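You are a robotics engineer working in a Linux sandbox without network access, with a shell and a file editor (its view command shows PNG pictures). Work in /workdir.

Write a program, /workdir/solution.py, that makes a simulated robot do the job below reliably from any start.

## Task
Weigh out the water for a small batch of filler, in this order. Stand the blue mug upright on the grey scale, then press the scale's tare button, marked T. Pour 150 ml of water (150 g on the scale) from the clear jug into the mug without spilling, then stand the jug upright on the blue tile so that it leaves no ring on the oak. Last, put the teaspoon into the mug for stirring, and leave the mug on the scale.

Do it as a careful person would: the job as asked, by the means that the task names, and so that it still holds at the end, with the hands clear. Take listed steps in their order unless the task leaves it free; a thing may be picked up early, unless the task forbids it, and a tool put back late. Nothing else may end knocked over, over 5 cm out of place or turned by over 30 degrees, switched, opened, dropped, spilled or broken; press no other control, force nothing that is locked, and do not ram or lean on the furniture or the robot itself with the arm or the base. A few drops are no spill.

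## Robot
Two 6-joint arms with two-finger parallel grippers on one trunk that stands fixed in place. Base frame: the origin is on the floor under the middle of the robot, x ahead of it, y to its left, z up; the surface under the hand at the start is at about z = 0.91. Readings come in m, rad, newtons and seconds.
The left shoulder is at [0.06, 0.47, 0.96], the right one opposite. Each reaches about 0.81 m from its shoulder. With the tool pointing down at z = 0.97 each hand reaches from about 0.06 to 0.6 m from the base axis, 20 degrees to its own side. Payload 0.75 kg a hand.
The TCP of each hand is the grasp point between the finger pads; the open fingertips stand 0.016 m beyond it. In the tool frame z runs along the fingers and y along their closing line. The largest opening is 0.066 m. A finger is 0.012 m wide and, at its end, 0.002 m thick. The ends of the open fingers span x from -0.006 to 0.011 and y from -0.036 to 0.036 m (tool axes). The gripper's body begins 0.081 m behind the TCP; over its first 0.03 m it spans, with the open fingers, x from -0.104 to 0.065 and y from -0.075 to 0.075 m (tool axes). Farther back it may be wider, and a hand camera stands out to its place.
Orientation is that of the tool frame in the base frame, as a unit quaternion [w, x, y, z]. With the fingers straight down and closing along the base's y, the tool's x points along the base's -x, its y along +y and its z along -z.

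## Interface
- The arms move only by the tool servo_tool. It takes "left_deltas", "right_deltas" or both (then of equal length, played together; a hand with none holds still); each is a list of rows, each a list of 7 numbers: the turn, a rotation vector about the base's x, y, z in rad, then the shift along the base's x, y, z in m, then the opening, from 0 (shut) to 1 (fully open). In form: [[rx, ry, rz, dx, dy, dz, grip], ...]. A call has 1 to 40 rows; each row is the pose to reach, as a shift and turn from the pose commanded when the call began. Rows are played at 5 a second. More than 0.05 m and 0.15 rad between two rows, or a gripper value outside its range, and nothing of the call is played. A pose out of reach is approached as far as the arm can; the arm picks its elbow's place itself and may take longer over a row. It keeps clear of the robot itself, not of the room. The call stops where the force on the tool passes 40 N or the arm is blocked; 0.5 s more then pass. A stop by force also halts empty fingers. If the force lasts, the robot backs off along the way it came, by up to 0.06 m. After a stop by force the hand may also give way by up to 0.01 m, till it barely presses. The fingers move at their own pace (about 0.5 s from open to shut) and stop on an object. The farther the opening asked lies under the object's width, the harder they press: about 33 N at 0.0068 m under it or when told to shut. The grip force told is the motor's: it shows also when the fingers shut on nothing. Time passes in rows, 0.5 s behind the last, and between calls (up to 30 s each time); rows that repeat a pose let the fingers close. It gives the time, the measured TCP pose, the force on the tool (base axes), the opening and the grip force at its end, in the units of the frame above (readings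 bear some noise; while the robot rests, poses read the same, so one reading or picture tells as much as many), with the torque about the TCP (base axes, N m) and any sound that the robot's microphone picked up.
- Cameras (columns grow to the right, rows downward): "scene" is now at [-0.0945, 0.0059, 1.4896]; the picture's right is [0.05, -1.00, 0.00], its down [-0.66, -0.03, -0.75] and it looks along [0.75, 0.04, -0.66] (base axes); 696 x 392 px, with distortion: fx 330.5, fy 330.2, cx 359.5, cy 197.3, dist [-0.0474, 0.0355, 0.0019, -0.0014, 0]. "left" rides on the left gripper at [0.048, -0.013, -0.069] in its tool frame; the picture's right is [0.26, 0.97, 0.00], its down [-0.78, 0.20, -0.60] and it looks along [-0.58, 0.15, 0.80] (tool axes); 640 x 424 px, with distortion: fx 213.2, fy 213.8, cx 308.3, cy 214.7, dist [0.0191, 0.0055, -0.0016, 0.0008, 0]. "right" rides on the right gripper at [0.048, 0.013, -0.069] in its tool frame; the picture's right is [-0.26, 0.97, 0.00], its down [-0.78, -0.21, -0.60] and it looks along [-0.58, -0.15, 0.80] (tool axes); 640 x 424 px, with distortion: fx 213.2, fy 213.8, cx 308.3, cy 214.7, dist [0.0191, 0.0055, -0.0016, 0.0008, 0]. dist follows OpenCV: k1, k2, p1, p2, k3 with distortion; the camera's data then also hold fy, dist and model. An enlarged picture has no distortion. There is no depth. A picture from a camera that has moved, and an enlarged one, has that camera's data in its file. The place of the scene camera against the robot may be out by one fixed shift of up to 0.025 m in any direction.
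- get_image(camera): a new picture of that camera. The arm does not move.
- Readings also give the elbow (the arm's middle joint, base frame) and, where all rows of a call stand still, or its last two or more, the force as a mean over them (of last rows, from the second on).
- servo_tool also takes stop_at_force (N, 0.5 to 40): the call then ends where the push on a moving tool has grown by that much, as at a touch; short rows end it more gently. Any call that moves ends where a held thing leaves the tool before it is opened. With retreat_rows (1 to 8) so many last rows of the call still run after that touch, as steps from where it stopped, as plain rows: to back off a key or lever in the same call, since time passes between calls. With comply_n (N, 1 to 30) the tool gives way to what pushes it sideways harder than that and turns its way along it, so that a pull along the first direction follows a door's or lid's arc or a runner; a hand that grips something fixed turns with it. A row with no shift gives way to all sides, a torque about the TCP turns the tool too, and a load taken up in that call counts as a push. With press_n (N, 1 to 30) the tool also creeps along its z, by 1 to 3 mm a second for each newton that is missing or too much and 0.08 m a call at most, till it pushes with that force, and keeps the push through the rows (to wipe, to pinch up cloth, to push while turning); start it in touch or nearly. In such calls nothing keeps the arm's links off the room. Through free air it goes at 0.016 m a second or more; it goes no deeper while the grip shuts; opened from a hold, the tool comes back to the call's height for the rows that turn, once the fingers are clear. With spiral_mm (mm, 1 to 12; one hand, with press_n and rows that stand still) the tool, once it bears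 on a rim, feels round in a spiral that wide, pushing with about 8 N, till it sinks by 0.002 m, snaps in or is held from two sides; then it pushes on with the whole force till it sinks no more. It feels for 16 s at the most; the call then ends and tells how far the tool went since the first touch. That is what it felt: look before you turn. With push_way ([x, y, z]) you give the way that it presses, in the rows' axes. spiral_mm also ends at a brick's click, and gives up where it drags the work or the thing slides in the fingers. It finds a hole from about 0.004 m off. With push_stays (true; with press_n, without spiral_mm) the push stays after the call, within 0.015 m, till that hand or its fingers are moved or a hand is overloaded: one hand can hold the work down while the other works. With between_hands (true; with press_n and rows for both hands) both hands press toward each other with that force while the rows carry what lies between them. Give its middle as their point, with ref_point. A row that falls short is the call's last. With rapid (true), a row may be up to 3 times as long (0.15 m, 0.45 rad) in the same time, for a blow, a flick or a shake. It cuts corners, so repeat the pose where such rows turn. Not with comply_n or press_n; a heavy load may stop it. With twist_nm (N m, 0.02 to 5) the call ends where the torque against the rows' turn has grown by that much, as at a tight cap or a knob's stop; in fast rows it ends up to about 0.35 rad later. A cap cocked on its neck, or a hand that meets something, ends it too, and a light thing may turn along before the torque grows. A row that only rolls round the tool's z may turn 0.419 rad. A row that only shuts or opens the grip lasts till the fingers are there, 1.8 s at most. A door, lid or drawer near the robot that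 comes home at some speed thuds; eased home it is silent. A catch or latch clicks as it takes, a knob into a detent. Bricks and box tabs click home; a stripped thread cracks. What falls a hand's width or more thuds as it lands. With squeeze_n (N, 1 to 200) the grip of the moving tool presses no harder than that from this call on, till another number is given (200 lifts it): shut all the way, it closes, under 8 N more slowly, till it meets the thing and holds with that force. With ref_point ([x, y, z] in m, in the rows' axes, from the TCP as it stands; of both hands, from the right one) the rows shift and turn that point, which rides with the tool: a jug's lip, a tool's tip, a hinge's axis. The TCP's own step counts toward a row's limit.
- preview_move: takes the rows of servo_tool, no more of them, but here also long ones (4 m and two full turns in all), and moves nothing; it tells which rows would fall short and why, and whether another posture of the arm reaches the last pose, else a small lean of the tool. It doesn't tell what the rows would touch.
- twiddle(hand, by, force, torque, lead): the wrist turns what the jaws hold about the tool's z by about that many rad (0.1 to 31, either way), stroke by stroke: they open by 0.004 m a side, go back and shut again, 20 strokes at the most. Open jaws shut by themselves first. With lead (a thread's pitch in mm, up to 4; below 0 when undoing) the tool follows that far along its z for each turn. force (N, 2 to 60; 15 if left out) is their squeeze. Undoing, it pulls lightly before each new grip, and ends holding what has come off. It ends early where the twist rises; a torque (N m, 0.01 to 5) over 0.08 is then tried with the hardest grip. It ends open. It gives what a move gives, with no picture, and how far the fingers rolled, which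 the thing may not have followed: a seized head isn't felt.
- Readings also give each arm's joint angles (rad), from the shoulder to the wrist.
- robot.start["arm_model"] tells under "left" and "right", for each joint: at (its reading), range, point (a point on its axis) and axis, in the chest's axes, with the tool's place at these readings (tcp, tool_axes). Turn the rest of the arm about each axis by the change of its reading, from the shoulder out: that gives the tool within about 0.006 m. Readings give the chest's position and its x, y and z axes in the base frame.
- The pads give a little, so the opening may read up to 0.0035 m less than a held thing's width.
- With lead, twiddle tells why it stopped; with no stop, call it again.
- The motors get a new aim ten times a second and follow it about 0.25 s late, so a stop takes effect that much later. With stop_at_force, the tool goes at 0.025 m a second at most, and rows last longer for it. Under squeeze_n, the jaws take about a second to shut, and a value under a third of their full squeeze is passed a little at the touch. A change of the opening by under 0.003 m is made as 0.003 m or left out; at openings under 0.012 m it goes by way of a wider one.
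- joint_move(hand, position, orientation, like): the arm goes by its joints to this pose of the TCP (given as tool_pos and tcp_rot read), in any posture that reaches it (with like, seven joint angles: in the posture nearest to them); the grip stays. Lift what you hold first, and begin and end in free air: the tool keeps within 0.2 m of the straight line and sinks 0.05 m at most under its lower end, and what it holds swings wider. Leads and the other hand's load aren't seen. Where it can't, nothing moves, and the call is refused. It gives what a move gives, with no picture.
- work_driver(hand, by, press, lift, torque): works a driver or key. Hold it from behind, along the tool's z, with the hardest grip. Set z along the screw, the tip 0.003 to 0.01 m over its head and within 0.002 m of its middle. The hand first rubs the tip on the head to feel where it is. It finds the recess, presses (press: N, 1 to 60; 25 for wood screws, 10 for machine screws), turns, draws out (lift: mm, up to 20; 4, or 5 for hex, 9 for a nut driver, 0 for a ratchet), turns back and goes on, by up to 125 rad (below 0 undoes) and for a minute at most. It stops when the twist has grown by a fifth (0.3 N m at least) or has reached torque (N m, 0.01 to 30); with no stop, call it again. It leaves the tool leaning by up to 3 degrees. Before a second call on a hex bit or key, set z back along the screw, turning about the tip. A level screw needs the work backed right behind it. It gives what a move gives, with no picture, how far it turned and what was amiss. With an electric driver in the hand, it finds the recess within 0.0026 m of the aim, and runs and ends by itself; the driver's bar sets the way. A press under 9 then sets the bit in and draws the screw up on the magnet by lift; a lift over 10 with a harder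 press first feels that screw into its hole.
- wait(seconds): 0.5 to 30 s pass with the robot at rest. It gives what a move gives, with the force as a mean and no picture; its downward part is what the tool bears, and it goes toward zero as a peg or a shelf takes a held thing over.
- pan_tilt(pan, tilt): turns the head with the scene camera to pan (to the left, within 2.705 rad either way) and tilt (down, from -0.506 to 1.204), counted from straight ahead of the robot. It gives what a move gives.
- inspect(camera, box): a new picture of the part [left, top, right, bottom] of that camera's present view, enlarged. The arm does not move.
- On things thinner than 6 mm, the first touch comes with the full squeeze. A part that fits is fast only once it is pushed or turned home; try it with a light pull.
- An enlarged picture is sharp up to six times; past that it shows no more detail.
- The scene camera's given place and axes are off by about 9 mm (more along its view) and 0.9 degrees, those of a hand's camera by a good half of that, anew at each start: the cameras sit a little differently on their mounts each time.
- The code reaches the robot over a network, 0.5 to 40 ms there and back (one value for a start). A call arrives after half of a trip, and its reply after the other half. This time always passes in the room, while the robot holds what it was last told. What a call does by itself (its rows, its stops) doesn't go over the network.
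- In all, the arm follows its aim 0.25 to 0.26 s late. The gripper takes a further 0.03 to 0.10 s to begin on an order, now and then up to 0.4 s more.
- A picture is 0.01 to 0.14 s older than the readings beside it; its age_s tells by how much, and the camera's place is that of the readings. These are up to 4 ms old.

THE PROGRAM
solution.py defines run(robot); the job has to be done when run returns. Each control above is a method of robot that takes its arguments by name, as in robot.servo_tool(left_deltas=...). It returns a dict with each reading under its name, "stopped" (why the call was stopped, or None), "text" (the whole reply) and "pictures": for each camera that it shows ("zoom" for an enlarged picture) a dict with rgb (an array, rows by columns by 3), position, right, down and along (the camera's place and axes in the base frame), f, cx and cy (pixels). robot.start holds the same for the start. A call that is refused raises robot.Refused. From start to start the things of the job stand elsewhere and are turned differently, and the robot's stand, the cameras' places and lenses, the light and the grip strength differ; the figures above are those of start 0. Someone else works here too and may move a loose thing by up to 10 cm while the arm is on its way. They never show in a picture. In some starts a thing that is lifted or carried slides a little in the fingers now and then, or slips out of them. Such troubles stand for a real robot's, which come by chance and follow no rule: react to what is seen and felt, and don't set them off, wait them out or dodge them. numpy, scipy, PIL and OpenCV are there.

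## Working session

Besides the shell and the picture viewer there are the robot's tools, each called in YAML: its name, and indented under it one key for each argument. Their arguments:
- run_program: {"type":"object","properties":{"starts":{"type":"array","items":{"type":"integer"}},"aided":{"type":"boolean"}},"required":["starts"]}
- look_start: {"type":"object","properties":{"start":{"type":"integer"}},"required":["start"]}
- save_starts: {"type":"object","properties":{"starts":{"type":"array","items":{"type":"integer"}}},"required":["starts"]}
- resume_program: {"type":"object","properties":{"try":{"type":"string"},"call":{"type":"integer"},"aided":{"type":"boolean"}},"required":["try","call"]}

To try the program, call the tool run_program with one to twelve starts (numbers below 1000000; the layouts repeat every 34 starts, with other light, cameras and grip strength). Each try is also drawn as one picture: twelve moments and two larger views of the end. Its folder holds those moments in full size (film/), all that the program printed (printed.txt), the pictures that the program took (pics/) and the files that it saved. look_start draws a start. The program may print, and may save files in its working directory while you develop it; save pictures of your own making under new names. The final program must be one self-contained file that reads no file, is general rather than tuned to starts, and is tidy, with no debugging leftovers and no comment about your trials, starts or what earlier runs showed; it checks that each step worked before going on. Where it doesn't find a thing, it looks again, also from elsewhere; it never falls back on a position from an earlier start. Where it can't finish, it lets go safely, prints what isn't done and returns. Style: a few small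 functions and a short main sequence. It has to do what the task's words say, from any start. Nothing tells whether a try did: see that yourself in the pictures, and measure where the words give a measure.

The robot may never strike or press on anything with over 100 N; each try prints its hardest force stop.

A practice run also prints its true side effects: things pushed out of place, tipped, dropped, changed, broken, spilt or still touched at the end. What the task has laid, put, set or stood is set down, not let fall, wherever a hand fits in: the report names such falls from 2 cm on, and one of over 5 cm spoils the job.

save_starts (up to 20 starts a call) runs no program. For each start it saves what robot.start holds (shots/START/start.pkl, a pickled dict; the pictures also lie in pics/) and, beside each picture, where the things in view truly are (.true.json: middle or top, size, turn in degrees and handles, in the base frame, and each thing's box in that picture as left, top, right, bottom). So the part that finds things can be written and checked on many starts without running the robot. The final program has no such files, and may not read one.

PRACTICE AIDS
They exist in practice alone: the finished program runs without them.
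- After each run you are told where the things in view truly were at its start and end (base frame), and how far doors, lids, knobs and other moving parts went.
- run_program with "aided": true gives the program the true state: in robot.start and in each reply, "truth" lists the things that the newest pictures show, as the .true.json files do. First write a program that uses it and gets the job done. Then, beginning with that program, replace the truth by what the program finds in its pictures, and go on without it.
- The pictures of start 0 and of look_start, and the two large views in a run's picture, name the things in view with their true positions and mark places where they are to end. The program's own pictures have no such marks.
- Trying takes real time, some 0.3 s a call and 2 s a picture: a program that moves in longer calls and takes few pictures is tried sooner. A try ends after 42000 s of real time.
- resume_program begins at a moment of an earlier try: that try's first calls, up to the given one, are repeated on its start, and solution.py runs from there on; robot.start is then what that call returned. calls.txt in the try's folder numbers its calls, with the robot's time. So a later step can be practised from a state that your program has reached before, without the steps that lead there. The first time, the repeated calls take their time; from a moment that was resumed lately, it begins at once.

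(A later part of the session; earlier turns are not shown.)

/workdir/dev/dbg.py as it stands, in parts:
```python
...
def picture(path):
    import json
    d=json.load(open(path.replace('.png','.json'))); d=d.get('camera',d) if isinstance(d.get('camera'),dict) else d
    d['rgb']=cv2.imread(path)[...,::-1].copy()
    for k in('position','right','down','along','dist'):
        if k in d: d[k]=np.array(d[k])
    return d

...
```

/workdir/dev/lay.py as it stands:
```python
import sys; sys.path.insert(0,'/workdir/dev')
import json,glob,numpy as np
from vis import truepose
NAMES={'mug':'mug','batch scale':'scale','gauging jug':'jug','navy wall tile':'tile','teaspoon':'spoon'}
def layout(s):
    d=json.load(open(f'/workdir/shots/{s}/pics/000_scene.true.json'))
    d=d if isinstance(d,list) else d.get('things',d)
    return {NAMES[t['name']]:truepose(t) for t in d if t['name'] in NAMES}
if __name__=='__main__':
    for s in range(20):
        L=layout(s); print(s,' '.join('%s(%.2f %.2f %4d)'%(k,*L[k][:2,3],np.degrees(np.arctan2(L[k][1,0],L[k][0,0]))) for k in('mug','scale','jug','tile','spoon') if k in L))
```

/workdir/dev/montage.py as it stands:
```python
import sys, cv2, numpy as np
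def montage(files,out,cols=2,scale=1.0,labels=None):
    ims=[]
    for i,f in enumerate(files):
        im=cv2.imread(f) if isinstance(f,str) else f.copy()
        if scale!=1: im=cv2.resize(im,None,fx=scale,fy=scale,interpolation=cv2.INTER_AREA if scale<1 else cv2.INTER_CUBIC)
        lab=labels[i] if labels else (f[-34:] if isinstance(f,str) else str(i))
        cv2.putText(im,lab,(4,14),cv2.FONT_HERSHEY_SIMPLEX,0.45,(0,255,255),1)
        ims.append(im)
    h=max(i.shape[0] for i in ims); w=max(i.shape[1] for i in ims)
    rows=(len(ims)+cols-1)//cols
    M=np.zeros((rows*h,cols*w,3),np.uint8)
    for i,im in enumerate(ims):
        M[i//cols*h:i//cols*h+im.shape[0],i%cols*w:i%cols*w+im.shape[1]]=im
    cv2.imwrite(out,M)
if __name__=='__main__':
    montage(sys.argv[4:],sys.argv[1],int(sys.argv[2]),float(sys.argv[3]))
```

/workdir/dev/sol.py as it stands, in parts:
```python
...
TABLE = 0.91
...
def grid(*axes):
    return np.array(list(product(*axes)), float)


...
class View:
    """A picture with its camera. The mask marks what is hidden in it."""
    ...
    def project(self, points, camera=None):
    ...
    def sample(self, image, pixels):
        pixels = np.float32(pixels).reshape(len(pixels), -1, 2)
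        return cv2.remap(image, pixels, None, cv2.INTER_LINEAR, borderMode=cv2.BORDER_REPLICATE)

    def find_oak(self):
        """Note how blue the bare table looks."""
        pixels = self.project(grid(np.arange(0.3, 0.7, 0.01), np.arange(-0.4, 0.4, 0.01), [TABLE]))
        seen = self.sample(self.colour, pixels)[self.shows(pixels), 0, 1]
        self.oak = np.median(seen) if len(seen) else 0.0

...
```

View /workdir/runs/060_start26/film.png

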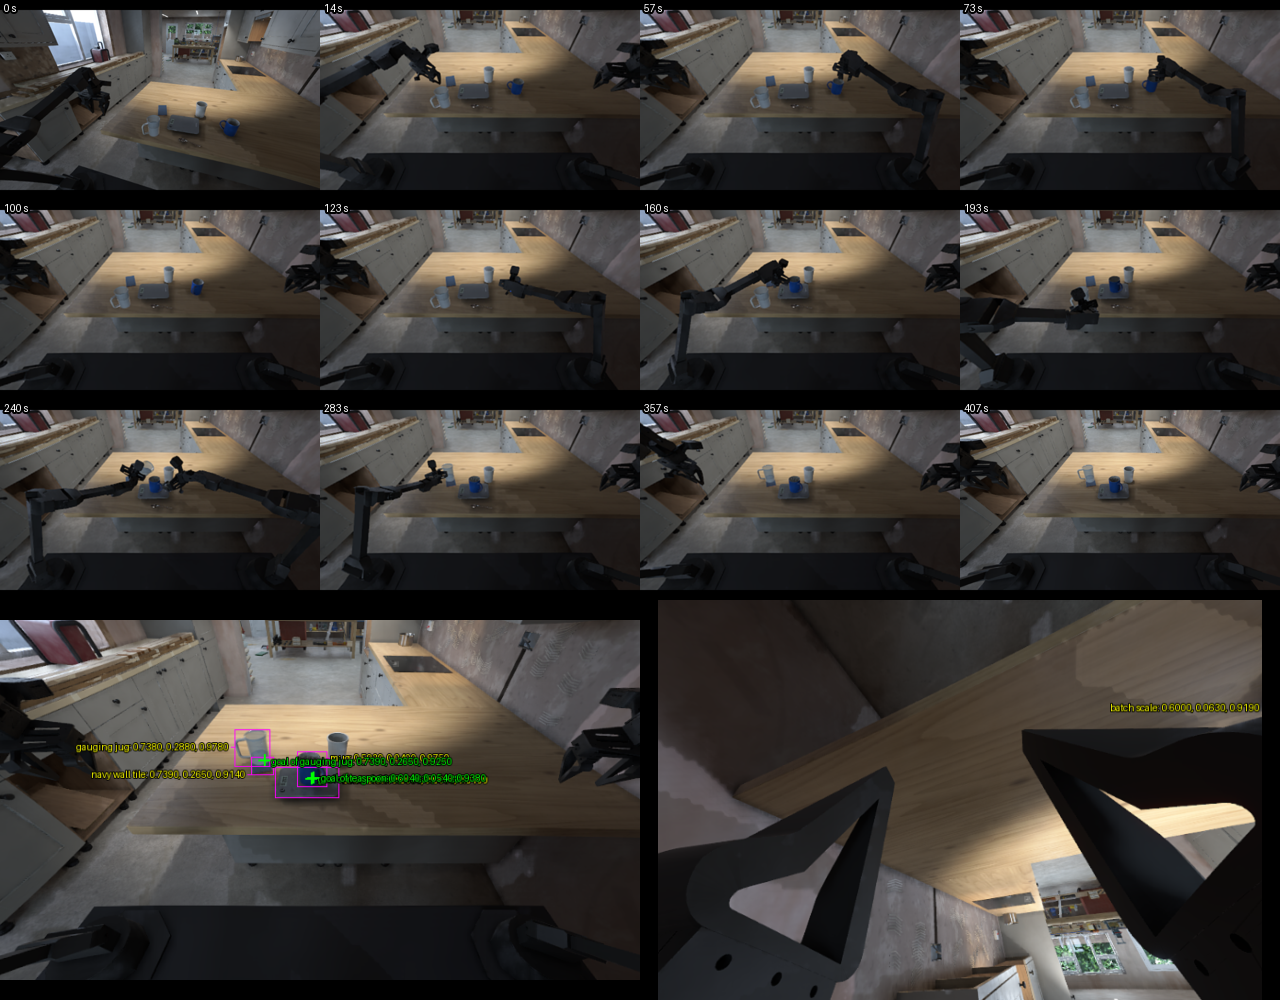

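View /workdir/runs/060_start24/film.png

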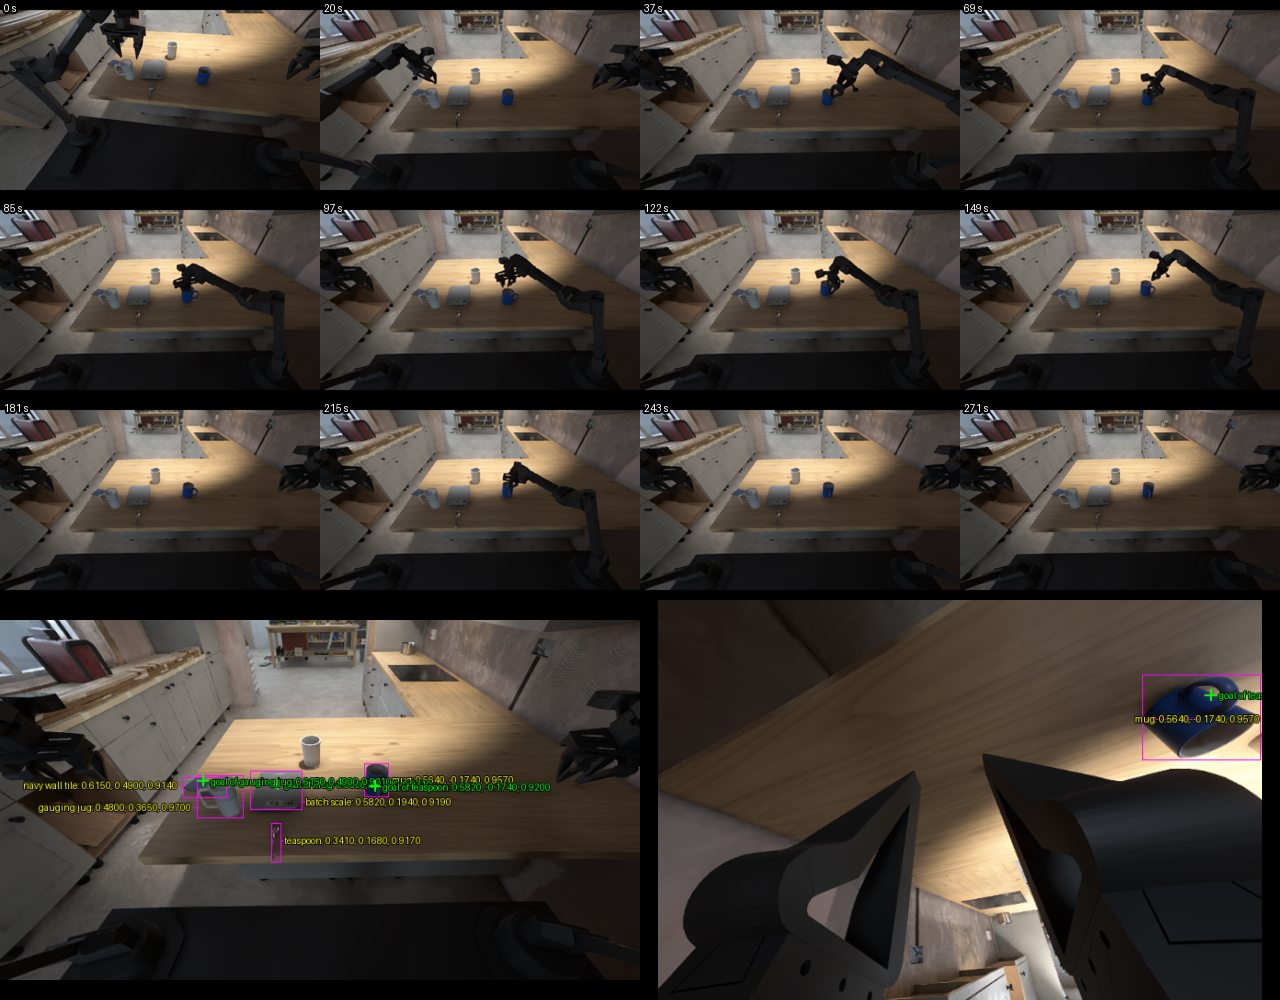

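```bash
cd /workdir; awk '$2>283 && $2<372' runs/060_start26/calls.txt | awk '{printf "%s:%s:%s ", $1,$2,substr($4,1,3)}'; echo; ls runs/060_start26/pics | grep png | sort -n | awk -F_ '$1>290 && $1<370' | tr '\n' ' '
```

```text
267:283.7:ser 268:284.4:ser 269:285.2:ser 270:286.1:ser 271:286.8:ser 272:287.5:ser 273:288.3:ser 274:288.3:ins 275:289.4:ser 276:290.6:ser 277:291.3:ser 278:292.0:ser 279:292.7:ser 280:293.4:ser 281:294.2:ser 282:294.9:ser 283:294.9:ins 284:296.2:ser 285:298.3:ser 286:303.7:ser 287:303.7:ins 288:303.9:ins 289:304.1:ins 290:313.8:ser 291:313.8:ins 292:313.9:get 293:316.5:ser 294:317.3:ser 295:318.0:ser 296:318.7:ser 297:319.4:ser 298:320.1:ser 299:320.1:ins 300:320.2:get 301:322.0:ser 302:322.7:ser 303:323.4:ser 304:324.1:ser 305:324.8:ser 306:325.6:ser 307:325.6:ins 308:325.6:get 309:326.9:ser 310:328.1:ser 311:328.8:ser 312:333.1:ser 313:333.8:ser 314:334.5:ser 315:335.2:ser 316:335.9:ser 317:336.7:ser 318:337.4:ser 319:338.1:ser 320:338.8:ser 321:339.5:ser 322:340.2:ser 323:341.0:ser 324:341.7:ser 325:342.5:ser 326:343.2:ser 327:343.9:ser 328:344.6:ser 329:345.4:ser 330:346.1:ser 331:348.2:ser 332:356.8:ser 333:358.9:ser 334:358.9:ins 335:359.1:ins 336:359.8:ins 337:359.9:ins 338:360.0:ins 339:366.5:ser 340:366.5:get 341:367.4:ins 342:368.0:ins 343:368.1:ins 344:368.2:ins 
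291_zoom.png 292_left.png 293_left.png 294_zoom.png 304_zoom.png 313_zoom.png 318_zoom.png 319_zoom.png 320_zoom.png 322_zoom.png 323_left.png 331_zoom.png 332_left.png 339_zoom.png 340_left.png 368_zoom.png 369_zoom.png 
```

```bash
cd /workdir; R=runs/060_start26/pics; python dev/montage.py /tmp/m.png 3 0.72 $R/320_zoom.png $R/322_zoom.png $R/323_left.png $R/331_zoom.png $R/332_left.png $R/339_zoom.png $R/340_left.png $R/368_zoom.png $R/369_zoom.png; ls runs/060_start26/film; cat runs/060_start26/pics/340_left.json | head -c 600
```

```text
00_0s.png
01_14s.png
02_57s.png
03_73s.png
04_100s.png
05_123s.png
06_160s.png
07_193s.png
08_240s.png
09_283s.png
10_357s.png
11_407s.png
{"position": [0.4378, 0.0588, 0.9614], "right": [0.9772, 0.1289, -0.1687], "down": [0.2044, -0.3554, 0.9121], "along": [0.0576, -0.9258, -0.3736], "f": 213.2, "cx": 308.3, "cy": 214.7, "fy": 213.8, "dist": [0.0191, 0.0055, -0.0016, 0.0008, 0], "model": "radial", "age_s": 0.044}
```

View /tmp/m.png

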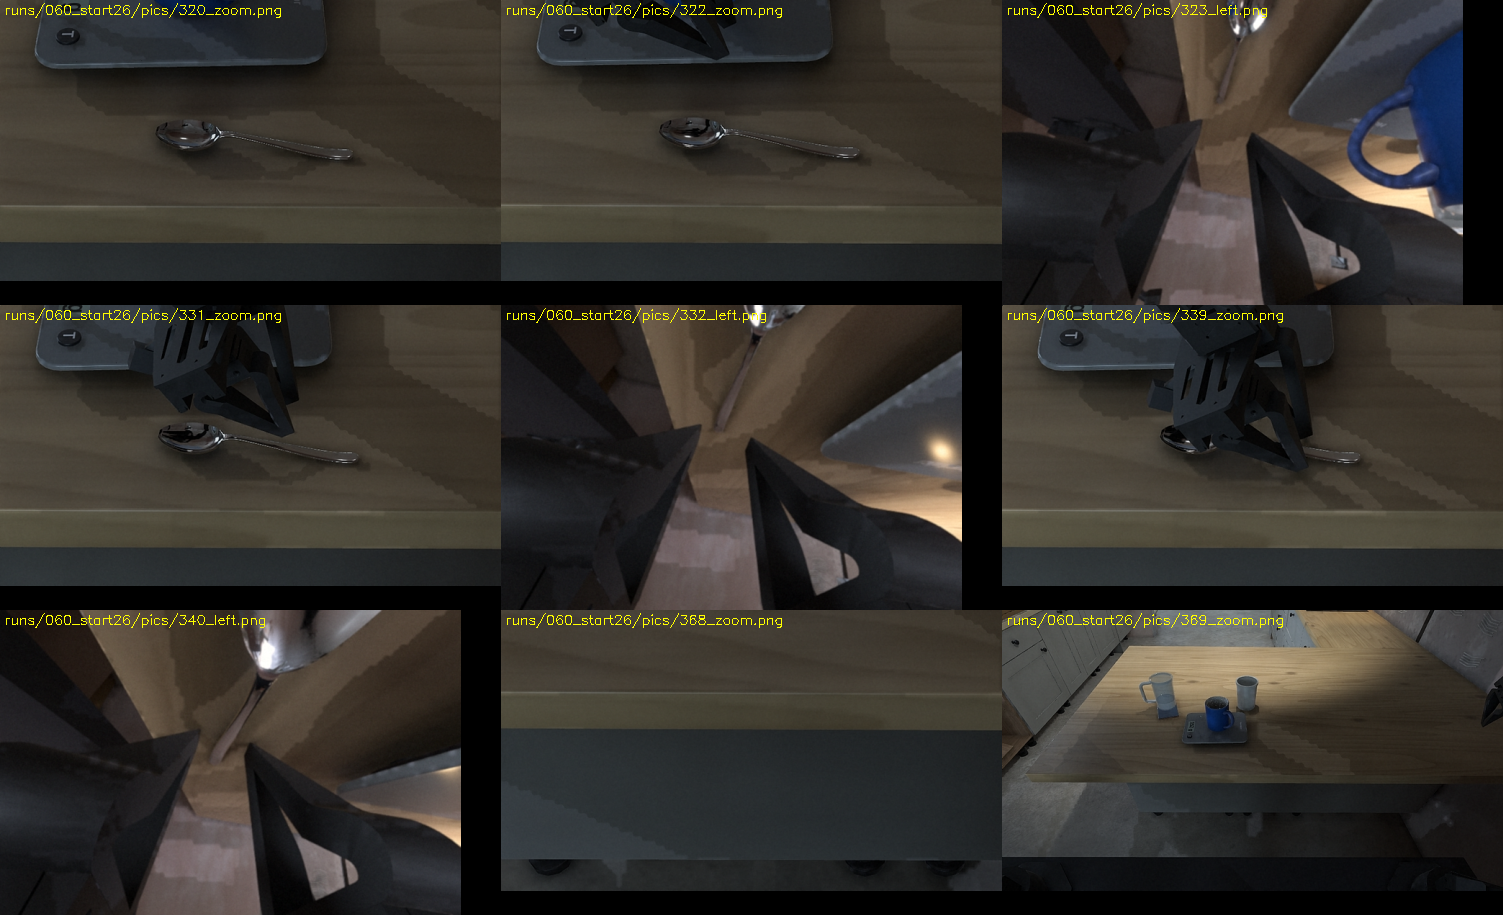

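```bash
cd /workdir; cat > dev/t93.py <<'EOF'
import sys,glob,re; sys.path.insert(0,'dev')
from sol import *; import dbg
seen={}; ims=[]
for d in sorted(glob.glob('runs/0[3-9]*_start*')):
    s=int(d.split('start')[1]); ps=sorted(glob.glob(d+'/pics/00[1-9]_scene.png'))
    if not ps or seen.get(s%34,0)>=2: continue
    v=View(dbg.picture(ps[0])); 
    if abs(v.camera[1,2])>0.04: continue
    seen[s%34]=seen.get(s%34,0)+1
    v.find_oak(); xs=np.arange(0.1,0.7,0.004); out=[]
    for y0,y1 in((-0.45,-0.2),(-0.15,0.15)):
        ys=np.arange(y0,y1,0.01); px=v.project(grid(xs,ys,[TABLE]))
        b=np.median((v.sample(v.colour,px)[:,0,1]-v.oak).reshape(len(xs),-1),1)
        k=np.where(b[xs<0.5]>0.25)[0]; k=k[-1] if len(k) else 0
        out.append('%.0f (in %.2f out %.2f)'%(1000*xs[k],b[k+4:k+30].max(),b[max(k-8,0):max(k-2,1)].min()))
    print(s%34,d[5:],*out)
EOF
python dev/t93.py | sort -n; sed -n 1,200p dev/t60.py
```

```text
0 036_start68 244 (in -0.00 out 0.45) 496 (in 0.62 out 0.03)
0 039_start102 224 (in 0.05 out 0.35) 496 (in 0.59 out 0.21)
1 034_start35 220 (in 0.06 out 0.39) 220 (in 0.10 out 0.48)
1 037_start69 216 (in 0.00 out 0.34) 216 (in 0.06 out 0.46)
2 034_start36 220 (in 0.09 out 0.19) 496 (in 0.62 out 0.11)
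2 037_start70 204 (in 0.02 out 0.34) 496 (in 0.66 out 0.61)
3 034_start37 276 (in -0.01 out 0.58) 280 (in 0.05 out 0.68)
3 035_start37 276 (in -0.03 out 0.57) 280 (in 0.03 out 0.68)
4 034_start38 220 (in 0.05 out 0.41) 216 (in 0.08 out 0.54)
4 035_start38 220 (in 0.05 out 0.39) 216 (in 0.09 out 0.55)
5 034_start39 276 (in 0.01 out 0.64) 496 (in 0.58 out -0.01)
5 035_start39 276 (in 0.00 out 0.64) 496 (in 0.58 out -0.01)
6 034_start40 208 (in 0.14 out 0.40) 372 (in 0.14 out 0.20)
6 037_start74 236 (in 0.08 out 0.36) 232 (in 0.12 out 0.56)
7 034_start41 216 (in 0.04 out 0.24) 496 (in 0.57 out 0.59)
7 036_start41 216 (in 0.04 out 0.26) 496 (in 0.57 out 0.57)
8 034_start42 300 (in -0.04 out 0.54) 304 (in 0.02 out 0.63)
8 037_start76 304 (in -0.02 out 0.54) 308 (in 0.04 out 0.64)
9 035_start43 220 (in 0.05 out 0.36) 220 (in 0.08 out 0.49)
9 037_start77 224 (in 0.04 out 0.44) 228 (in 0.06 out 0.55)
10 035_start44 228 (in 0.01 out 0.38) 496 (in 0.67 out 0.18)
10 037_start78 208 (in 0.03 out 0.37) 496 (in 0.62 out 0.63)
11 035_start45 252 (in 0.02 out 0.55) 496 (in 0.69 out 0.67)
11 036_start45 252 (in 0.02 out 0.55) 496 (in 0.69 out 0.67)
12 035_start46 264 (in -0.03 out 0.55) 276 (in 0.04 out 0.69)
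12 036_start46 264 (in -0.04 out 0.55) 276 (in 0.04 out 0.69)
13 035_start47 236 (in 0.04 out 0.46) 236 (in 0.07 out 0.49)
13 036_start47 236 (in 0.04 out 0.47) 236 (in 0.06 out 0.49)
14 035_start48 448 (in -0.02 out 0.01) 496 (in 0.60 out 0.56)
14 039_start82 480 (in -0.06 out 0.20) 496 (in 0.60 out 0.01)
15 035_start49 496 (in 0.78 out 0.01) 496 (in 0.54 out 0.61)
15 039_start83 220 (in 0.03 out 0.38) 496 (in 0.62 out 0.65)
16 035_start50 220 (in 0.05 out 0.24) 496 (in 0.61 out 0.62)
16 039_start84 224 (in 0.01 out 0.33) 496 (in 0.62 out 0.57)
17 036_start51 240 (in 0.03 out 0.34) 240 (in 0.07 out 0.47)
17 039_start85 192 (in 0.05 out 0.31) 196 (in 0.08 out 0.45)
18 036_start52 316 (in -0.07 out 0.53) 324 (in 0.05 out 0.68)
18 039_start86 320 (in -0.05 out 0.55) 320 (in 0.06 out 0.69)
19 036_start53 208 (in 0.03 out 0.34) 496 (in 0.19 out 0.58)
19 039_start87 220 (in 0.02 out 0.27) 496 (in 0.50 out 0.52)
20 060_start20 216 (in -0.08 out 0.36) 220 (in 0.08 out 0.54)
21 060_start21 236 (in -0.01 out 0.31) 236 (in 0.07 out 0.47)
22 060_start22 224 (in -0.02 out 0.26) 496 (in 0.64 out 0.03)
23 060_start23 264 (in -0.00 out 0.59) 264 (in 0.05 out 0.63)
24 060_start24 272 (in 0.06 out 0.66) 268 (in 0.09 out 0.70)
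25 060_start25 236 (in -0.00 out 0.40) 496 (in 0.67 out 0.66)
26 060_start26 368 (in -0.08 out 0.45) 368 (in -0.00 out 0.55)
27 060_start27 272 (in 0.03 out 0.60) 272 (in 0.08 out 0.66)
28 060_start28 232 (in 0.06 out 0.20) 496 (in 0.59 out 0.62)
29 060_start29 212 (in 0.11 out 0.30) 208 (in 0.15 out 0.38)
30 060_start30 232 (in 0.03 out 0.41) 232 (in 0.08 out 0.55)
31 060_start31 276 (in 0.03 out 0.62) 496 (in 0.66 out 0.01)
"""kinematic dry run of all steps with the real planners; optional mover"""
import sys; sys.path.insert(0,'/workdir/dev')
import sol, time, os; os.nice(5)
from sol import *
from lay import layout
class Tb:
    def update(s,n): return True
    def search(s,n,e,**k): return n in s.things
    def blind(s,c): return 0
class Dummy(Arm):
    def __init__(s,side,table):
        s.side,s.table=side,table; s.drift,s.offset=Drift(side),np.zeros(6); s.load=None; s.hold=np.eye(4); s.mount=shift(.048,0,-.069)
        s.goal=solve(side,tool([0.3,0.52*np.sign(SHOULDER[side][1]),1.175],0,1.25)); s.opening=WIDEST; s.climb=1
    def reading(s): return links(s.side,s.goal)[2]
    def width(s): return max(s.opening,0.006)
    def play(s,goals,*a,**k):
        if s.load in RADIUS and len(goals)>5 and s.table.note:
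            f=[1000*(put(links(s.side,g)[2]@s.hold,SKIN[s.load])[:,2].min()-TABLE) for g in goals]
            s.table.out.append('n%d %.0f/%.0f'%(len(f),np.mean(f),max(f))); s.table.falls+=f
            s.table.paths.append((s.load,[links(s.side,g)[2]@s.hold for g in goals],dict(s.table.things)))
        s.goal=goals[-1]
    def travel(s,t,*a):
        s.table.note=True
        try: Arm.travel(s,t,*a)
        finally: s.table.note=False
    def settle(s,*a): pass
    def descend(s,pose,push=0): s.goal=s.joints_for(pose)
    def look(s): pass
    def track(s): return 0
sol.confirm=lambda *a:[]; sol.spin=lambda v,n,p,*a:p; sol.TARGET=0; sol.read_scale=lambda *a:0; sol.weigh=lambda t:0; sol.holds_spoon=lambda t:True
sol.refine=lambda v,n,p,*a:(p,1)
_take=sol.take
def take(a,n,g):
    a.table.out.append('%s %s p%.2f%s'%(a.side[0],n,np.arcsin(-g.pose[2,2]),' loop%+.2f'%heading(g.pose[:,2]) if not g.climb else '')); _take(a,n,g)
sol.take=take
_best=sol.best
def best(o,what):
    o=list(o); m=top(o)[0]; M.append('%s:%.0f'%(what.split()[0][:2]+what.split()[-1][:2],1000*m)) if m<0.007 else 0
    return _best(o,what)
sol.best=best; M=[]
def overlap(T,name):
    pts=put(T[name],SKIN[name]); return clearance(np.c_[pts,np.zeros(len(pts))],without(T,name))<0.004
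LAY=[layout(k) for k in range(20)]
def points(n,P): return put(P,SKIN[n] if n in SKIN else SCALE_TOP if n=='scale' else TILE_TOP)
def mixed(s,rng):
    while True:
        c=LAY[s]['scale'][:2,3]+rng.normal(size=2)*0.015; T={'scale':flat(*c,rng.uniform(0,TURN) if rng.random()<.5 else rng.normal(-1.57,.2))}
        for n in('mug','jug','tile','spoon'):
            L=LAY[rng.integers(20)]; T[n]=flat(*(c+L[n][:2,3]-L['scale'][:2,3]+rng.normal(size=2)*0.01),rng.uniform(0,TURN))
        ok=all(clearance(np.c_[p,np.zeros(len(p))],without(T,n))>0.02 and p[:,0].min()>0.21 for n in T for p in [points(n,T[n])*[1,1,0]+[0,0,TABLE]])
        if ok and size((T['tile'][:3,3]-SHOULDER['left'])[:2])<0.78 and size((T['mug'][:3,3]-SHOULDER['right'])[:2])<0.72: return T
def one(job):
    s,seed=job; rng=np.random.default_rng(seed*100+s)
    t=Tb(); t.things=T=mixed(s,rng) if seed and sys.argv[2]=='mix' else layout(s); T['cup']=flat(T['scale'][0,3]+0.19,T['scale'][1,3]-0.09,0)
    if clearance(np.r_[T['cup'][:3,3]+[0,0,.01],.045][None],without(T,'cup'))<0: del T['cup']
    t.arms=[Dummy('left',t),Dummy('right',t)]; t.out=[]; t.falls=[]; t.paths=[]; t.note=False; t.wet=False; t.useless_holds=[]; t.grams=0; t.zoom=lambda *a:None
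    t.wide=Tb(); t.wide.camera=shift(-.09,0,1.49); t0=time.time(); moved=''
    if seed and sys.argv[2]=='mix': moved=' '.join('%s(%.2f %.2f %.0f)'%(n[:2],*P[:2,3],np.degrees(heading(P[:,0]))) for n,P in T.items() if n!='cup')
    elif seed:
        name=sys.argv[2].split(',')[seed%len(sys.argv[2].split(','))]; old=T[name]
        for _ in range(100):
            a=rng.uniform(0,TURN); d=rng.uniform(0.04,0.1); T[name]=shift(d*np.cos(a),d*np.sin(a))@old@rot('z',rng.uniform(-.25,.25))
            if not overlap(T,name) and T[name][0,3]>0.25: break
        moved='%s(%.3f %.3f %.0f)'%(name,*T[name][:2,3],np.degrees(heading(T[name][:,0])))
    res='ok'; M.clear()
    for step in (stand_mug,tare,pour,stand_jug,add_spoon):
        try: step(t)
        except Trouble as e: res='FAIL %s: %s'%(step.__name__,e); break
    if 'mug' in T: t.out.append('off %.0f %.0f'%tuple(1000*put(inv(T['scale']),T['mug'][:3,3])[:2]))
    if not seed or res!='ok' or len(sys.argv)>3 and M: print('%2d/%d'%(s,seed),moved,res,', '.join(t.out) if not seed else '',M,'%.0fs'%(time.time()-t0),flush=True)
    return res=='ok',t.falls,t.paths
if __name__=='__main__':
    from multiprocessing import Pool
    import pickle
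    seeds=eval(sys.argv[1]); R=Pool(2).map(one,[(s,k) for k in seeds for s in range(20)],1)
    f=np.concatenate([r[1] for r in R]); print(sum(r[0] for r in R),'of',len(R),'falls mean %.0f >50: %.2f >70: %.2f n %.0f'%(f.mean(),(f>50).mean(),(f>70).mean(),len(f)/len(R)))
    pickle.dump(R,open('/tmp/paths.pkl','wb'))
```

View /workdir/runs/060_start23/film.png

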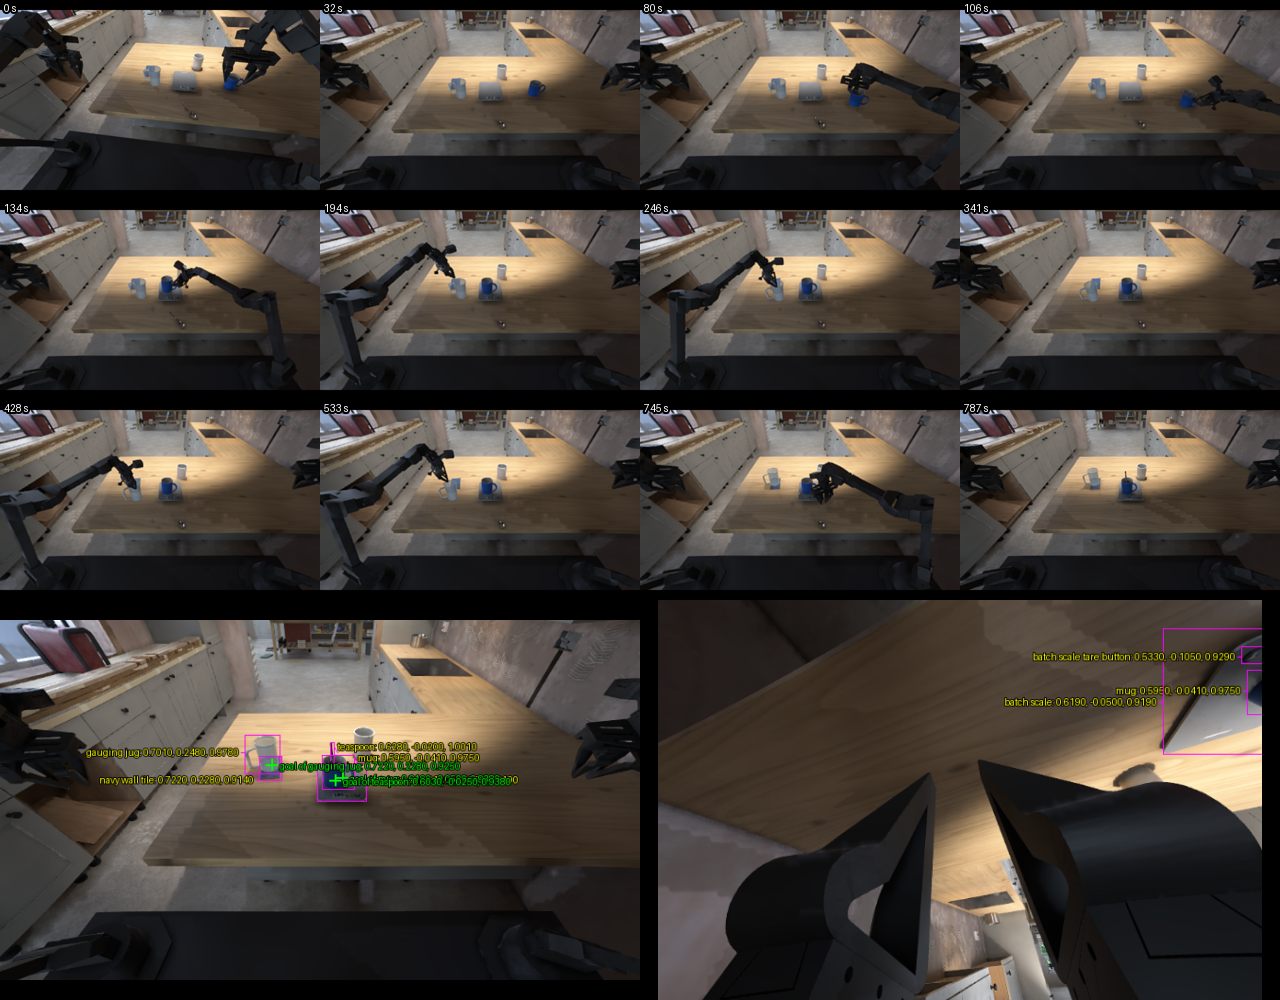

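```bash
cd /workdir; ls; ls dev | head -150; wc -l parts/*.py; cat parts/p1.py
```

```text
dev
parts
pics
runs
shots
solution.py
start0
Z3.pkl
__pycache__
build.sh
cases
corr.pkl
dbg.py
displays.pkl
ed.py
exp_pour.py
fake.py
hand.py
kin.py
lay.py
lint.py
lock
looks.pkl
m1.png
m2.png
maps.pkl
models.py
montage.py
o_086_zoom.png
o_107_zoom.png
o_112_right.png
o_120_right.png
old12
parts_ctx10
parts_ctx11
parts_ctx12
parts_ctx13
parts_ctx8
parts_loop1
parts_low
plot.py
pp.py
replay.py
sol.py
sol_v037.py
sol_v057.py
sol_v060.py
spoons.pkl
t1.py
t10.py
t11.py
t12.py
t13.py
t14.py
t15.py
t16.py
t17.py
t18.py
t19.py
t2.py
t20.py
t21.py
t22.py
t23.py
t24.py
t25.py
t26.py
t27.py
t28.py
t29.py
t3.py
t30.py
t31.py
t32.py
t33.py
t34.py
t35.py
t36.py
t37.py
t38.py
t4.py
t40.py
t41.py
t42.py
t43.py
t44.py
t45.py
t46.py
t47.py
t48.py
t49.py
t5.py
t50.py
t51.py
t52.py
t53.py
t54.py
t55.py
t56.py
t57.py
t58.py
t59.py
t6.py
t60.py
t61.py
t62.py
t63.py
t64.py
t65.py
t66.py
t67.py
t68.py
t69.py
t7.py
t70.py
t71.py
t72.py
t73.py
t74.py
t75.py
t76.py
t77.py
t78.py
t79.py
t8.py
t80.py
t81.py
t82.py
t83.py
t84.py
t85.py
t86.py
t87.py
t88.py
t89.py
t9.py
t90.py
t91.py
t92.py
t93.py
test_dry.py
test_fric.py
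test_full.py
test_mug.py
test_pour.py
test_resume.py
test_stair.py
test_track.py
vis.py
which
  122 parts/p1.py
  218 parts/p2.py
  252 parts/p3.py
  190 parts/p4.py
  315 parts/p5.py
  263 parts/p6.py
  416 parts/p7.py
 1776 total
"""Weigh out the water for a batch of filler.

The head camera maps the table, each hand's camera tells where that hand truly is in the map, and
every move is planned against the map. The pour is steered by reading the scale's display.
Poses are 4x4 matrices; a thing's frame stands at its foot, with x along its handle or length.
"""
import time
from collections import namedtuple
from contextlib import suppress
from functools import partial
from itertools import islice, product

import cv2
import numpy as np
from scipy.linalg import block_diag
from scipy.spatial.transform import Rotation

TARGET = 150  # grams of water
TILT_STEP = 0.026  # rad by which the jug is tilted between two readings
EBB = 11  # grams a second that go on flowing while the jug is held still
AFTERFLOW = 6.5  # grams that arrive while it is tipped back
TABLE = 0.91
TURN = 2 * np.pi
RADIUS = dict(mug=0.039, jug=0.0425, cup=0.0435)
HEIGHT = dict(mug=0.095, jug=0.12, cup=0.113, scale=0.018, tile=0.008, spoon=0.014)
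HALF = dict(scale=(0.085, 0.11), tile=(0.075, 0.0375), spoon=(0.07, 0.015))
BASE = dict(mug='scale', jug='tile', spoon='scale')
BUTTON = np.array([0.055, -0.086, 0.021])
DISPLAY = np.array([0.0, -0.085, 0.018])


class Trouble(Exception):
    """A step can't be finished."""


class Stopped(Trouble):
    """The robot has cut a move short."""


class Slid(Trouble):
    """The load has moved in the fingers."""


class NoWay(Trouble):
    """The arm lacks the room or the reach."""


# ------------------------------------------------------------------------------------- geometry

def rot(axis, angle):
    """The pose turned about x, y or z."""
    i, j = dict(x=(1, 2), y=(2, 0), z=(0, 1))[axis]
    pose = np.eye(4)
    pose[i, i] = pose[j, j] = np.cos(angle)
    pose[j, i], pose[i, j] = np.sin(angle), -np.sin(angle)
    return pose


def shift(x=0.0, y=0.0, z=0.0):
    pose = np.eye(4)
    pose[:3, 3] = x, y, z
    return pose


def inv(pose):
    return np.linalg.inv(pose)


def flat(x, y, yaw, z=TABLE):
    return shift(x, y, z) @ rot('z', yaw)


def heading(vector):
    return np.arctan2(vector[1], vector[0])


def put(pose, points):
    return np.asarray(points) @ pose[:3, :3].T + pose[:3, 3]


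def nudge(pose, step):
    """The pose shifted by step[:3] and turned about its own origin by step[3:], in base axes."""
    moved = shift(*(pose[:3, 3] + step[:3]))
    moved[:3, :3] = cv2.Rodrigues(np.array(step[3:6], float))[0] @ pose[:3, :3]
    return moved


def gap(start, end):
    """The step that nudges start into end."""
    turn = Rotation.from_matrix(end[:3, :3] @ start[:3, :3].T)
    return np.r_[end[:3, 3] - start[:3, 3], turn.as_rotvec()]


def size(vector):
    return np.linalg.norm(vector, axis=-1)


def arc(radius, z, count, first=0.0, last=TURN):
    angles = np.linspace(first, last, count)
    return np.c_[radius * np.cos(angles), radius * np.sin(angles), np.full(count, z)]


def grid(*axes):
    return np.array(list(product(*axes)), float)


def through(corners, step):
    """Evenly spaced points on the polyline through the corners."""
    corners = np.asarray(corners, float)
    run = np.r_[0, np.cumsum(size(np.diff(corners, axis=0)))]
    marks = np.linspace(0, run[-1], max(2, round(run[-1] / step) + 1))
    return np.stack([np.interp(marks, run, column) for column in corners.T], 1)


def outline(length, width, corner, z, step):
    """A rectangle with rounded corners, counter-clockwise."""
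    bends = [arc(corner, z, 5, k * TURN / 4, (k + 1) * TURN / 4)
             + [sx * (length / 2 - corner), sy * (width / 2 - corner), 0]
             for k, (sx, sy) in enumerate([(1, 1), (-1, 1), (-1, -1), (1, -1)])]
    return through(np.vstack(bends + [bends[0][:1]]), step)
```

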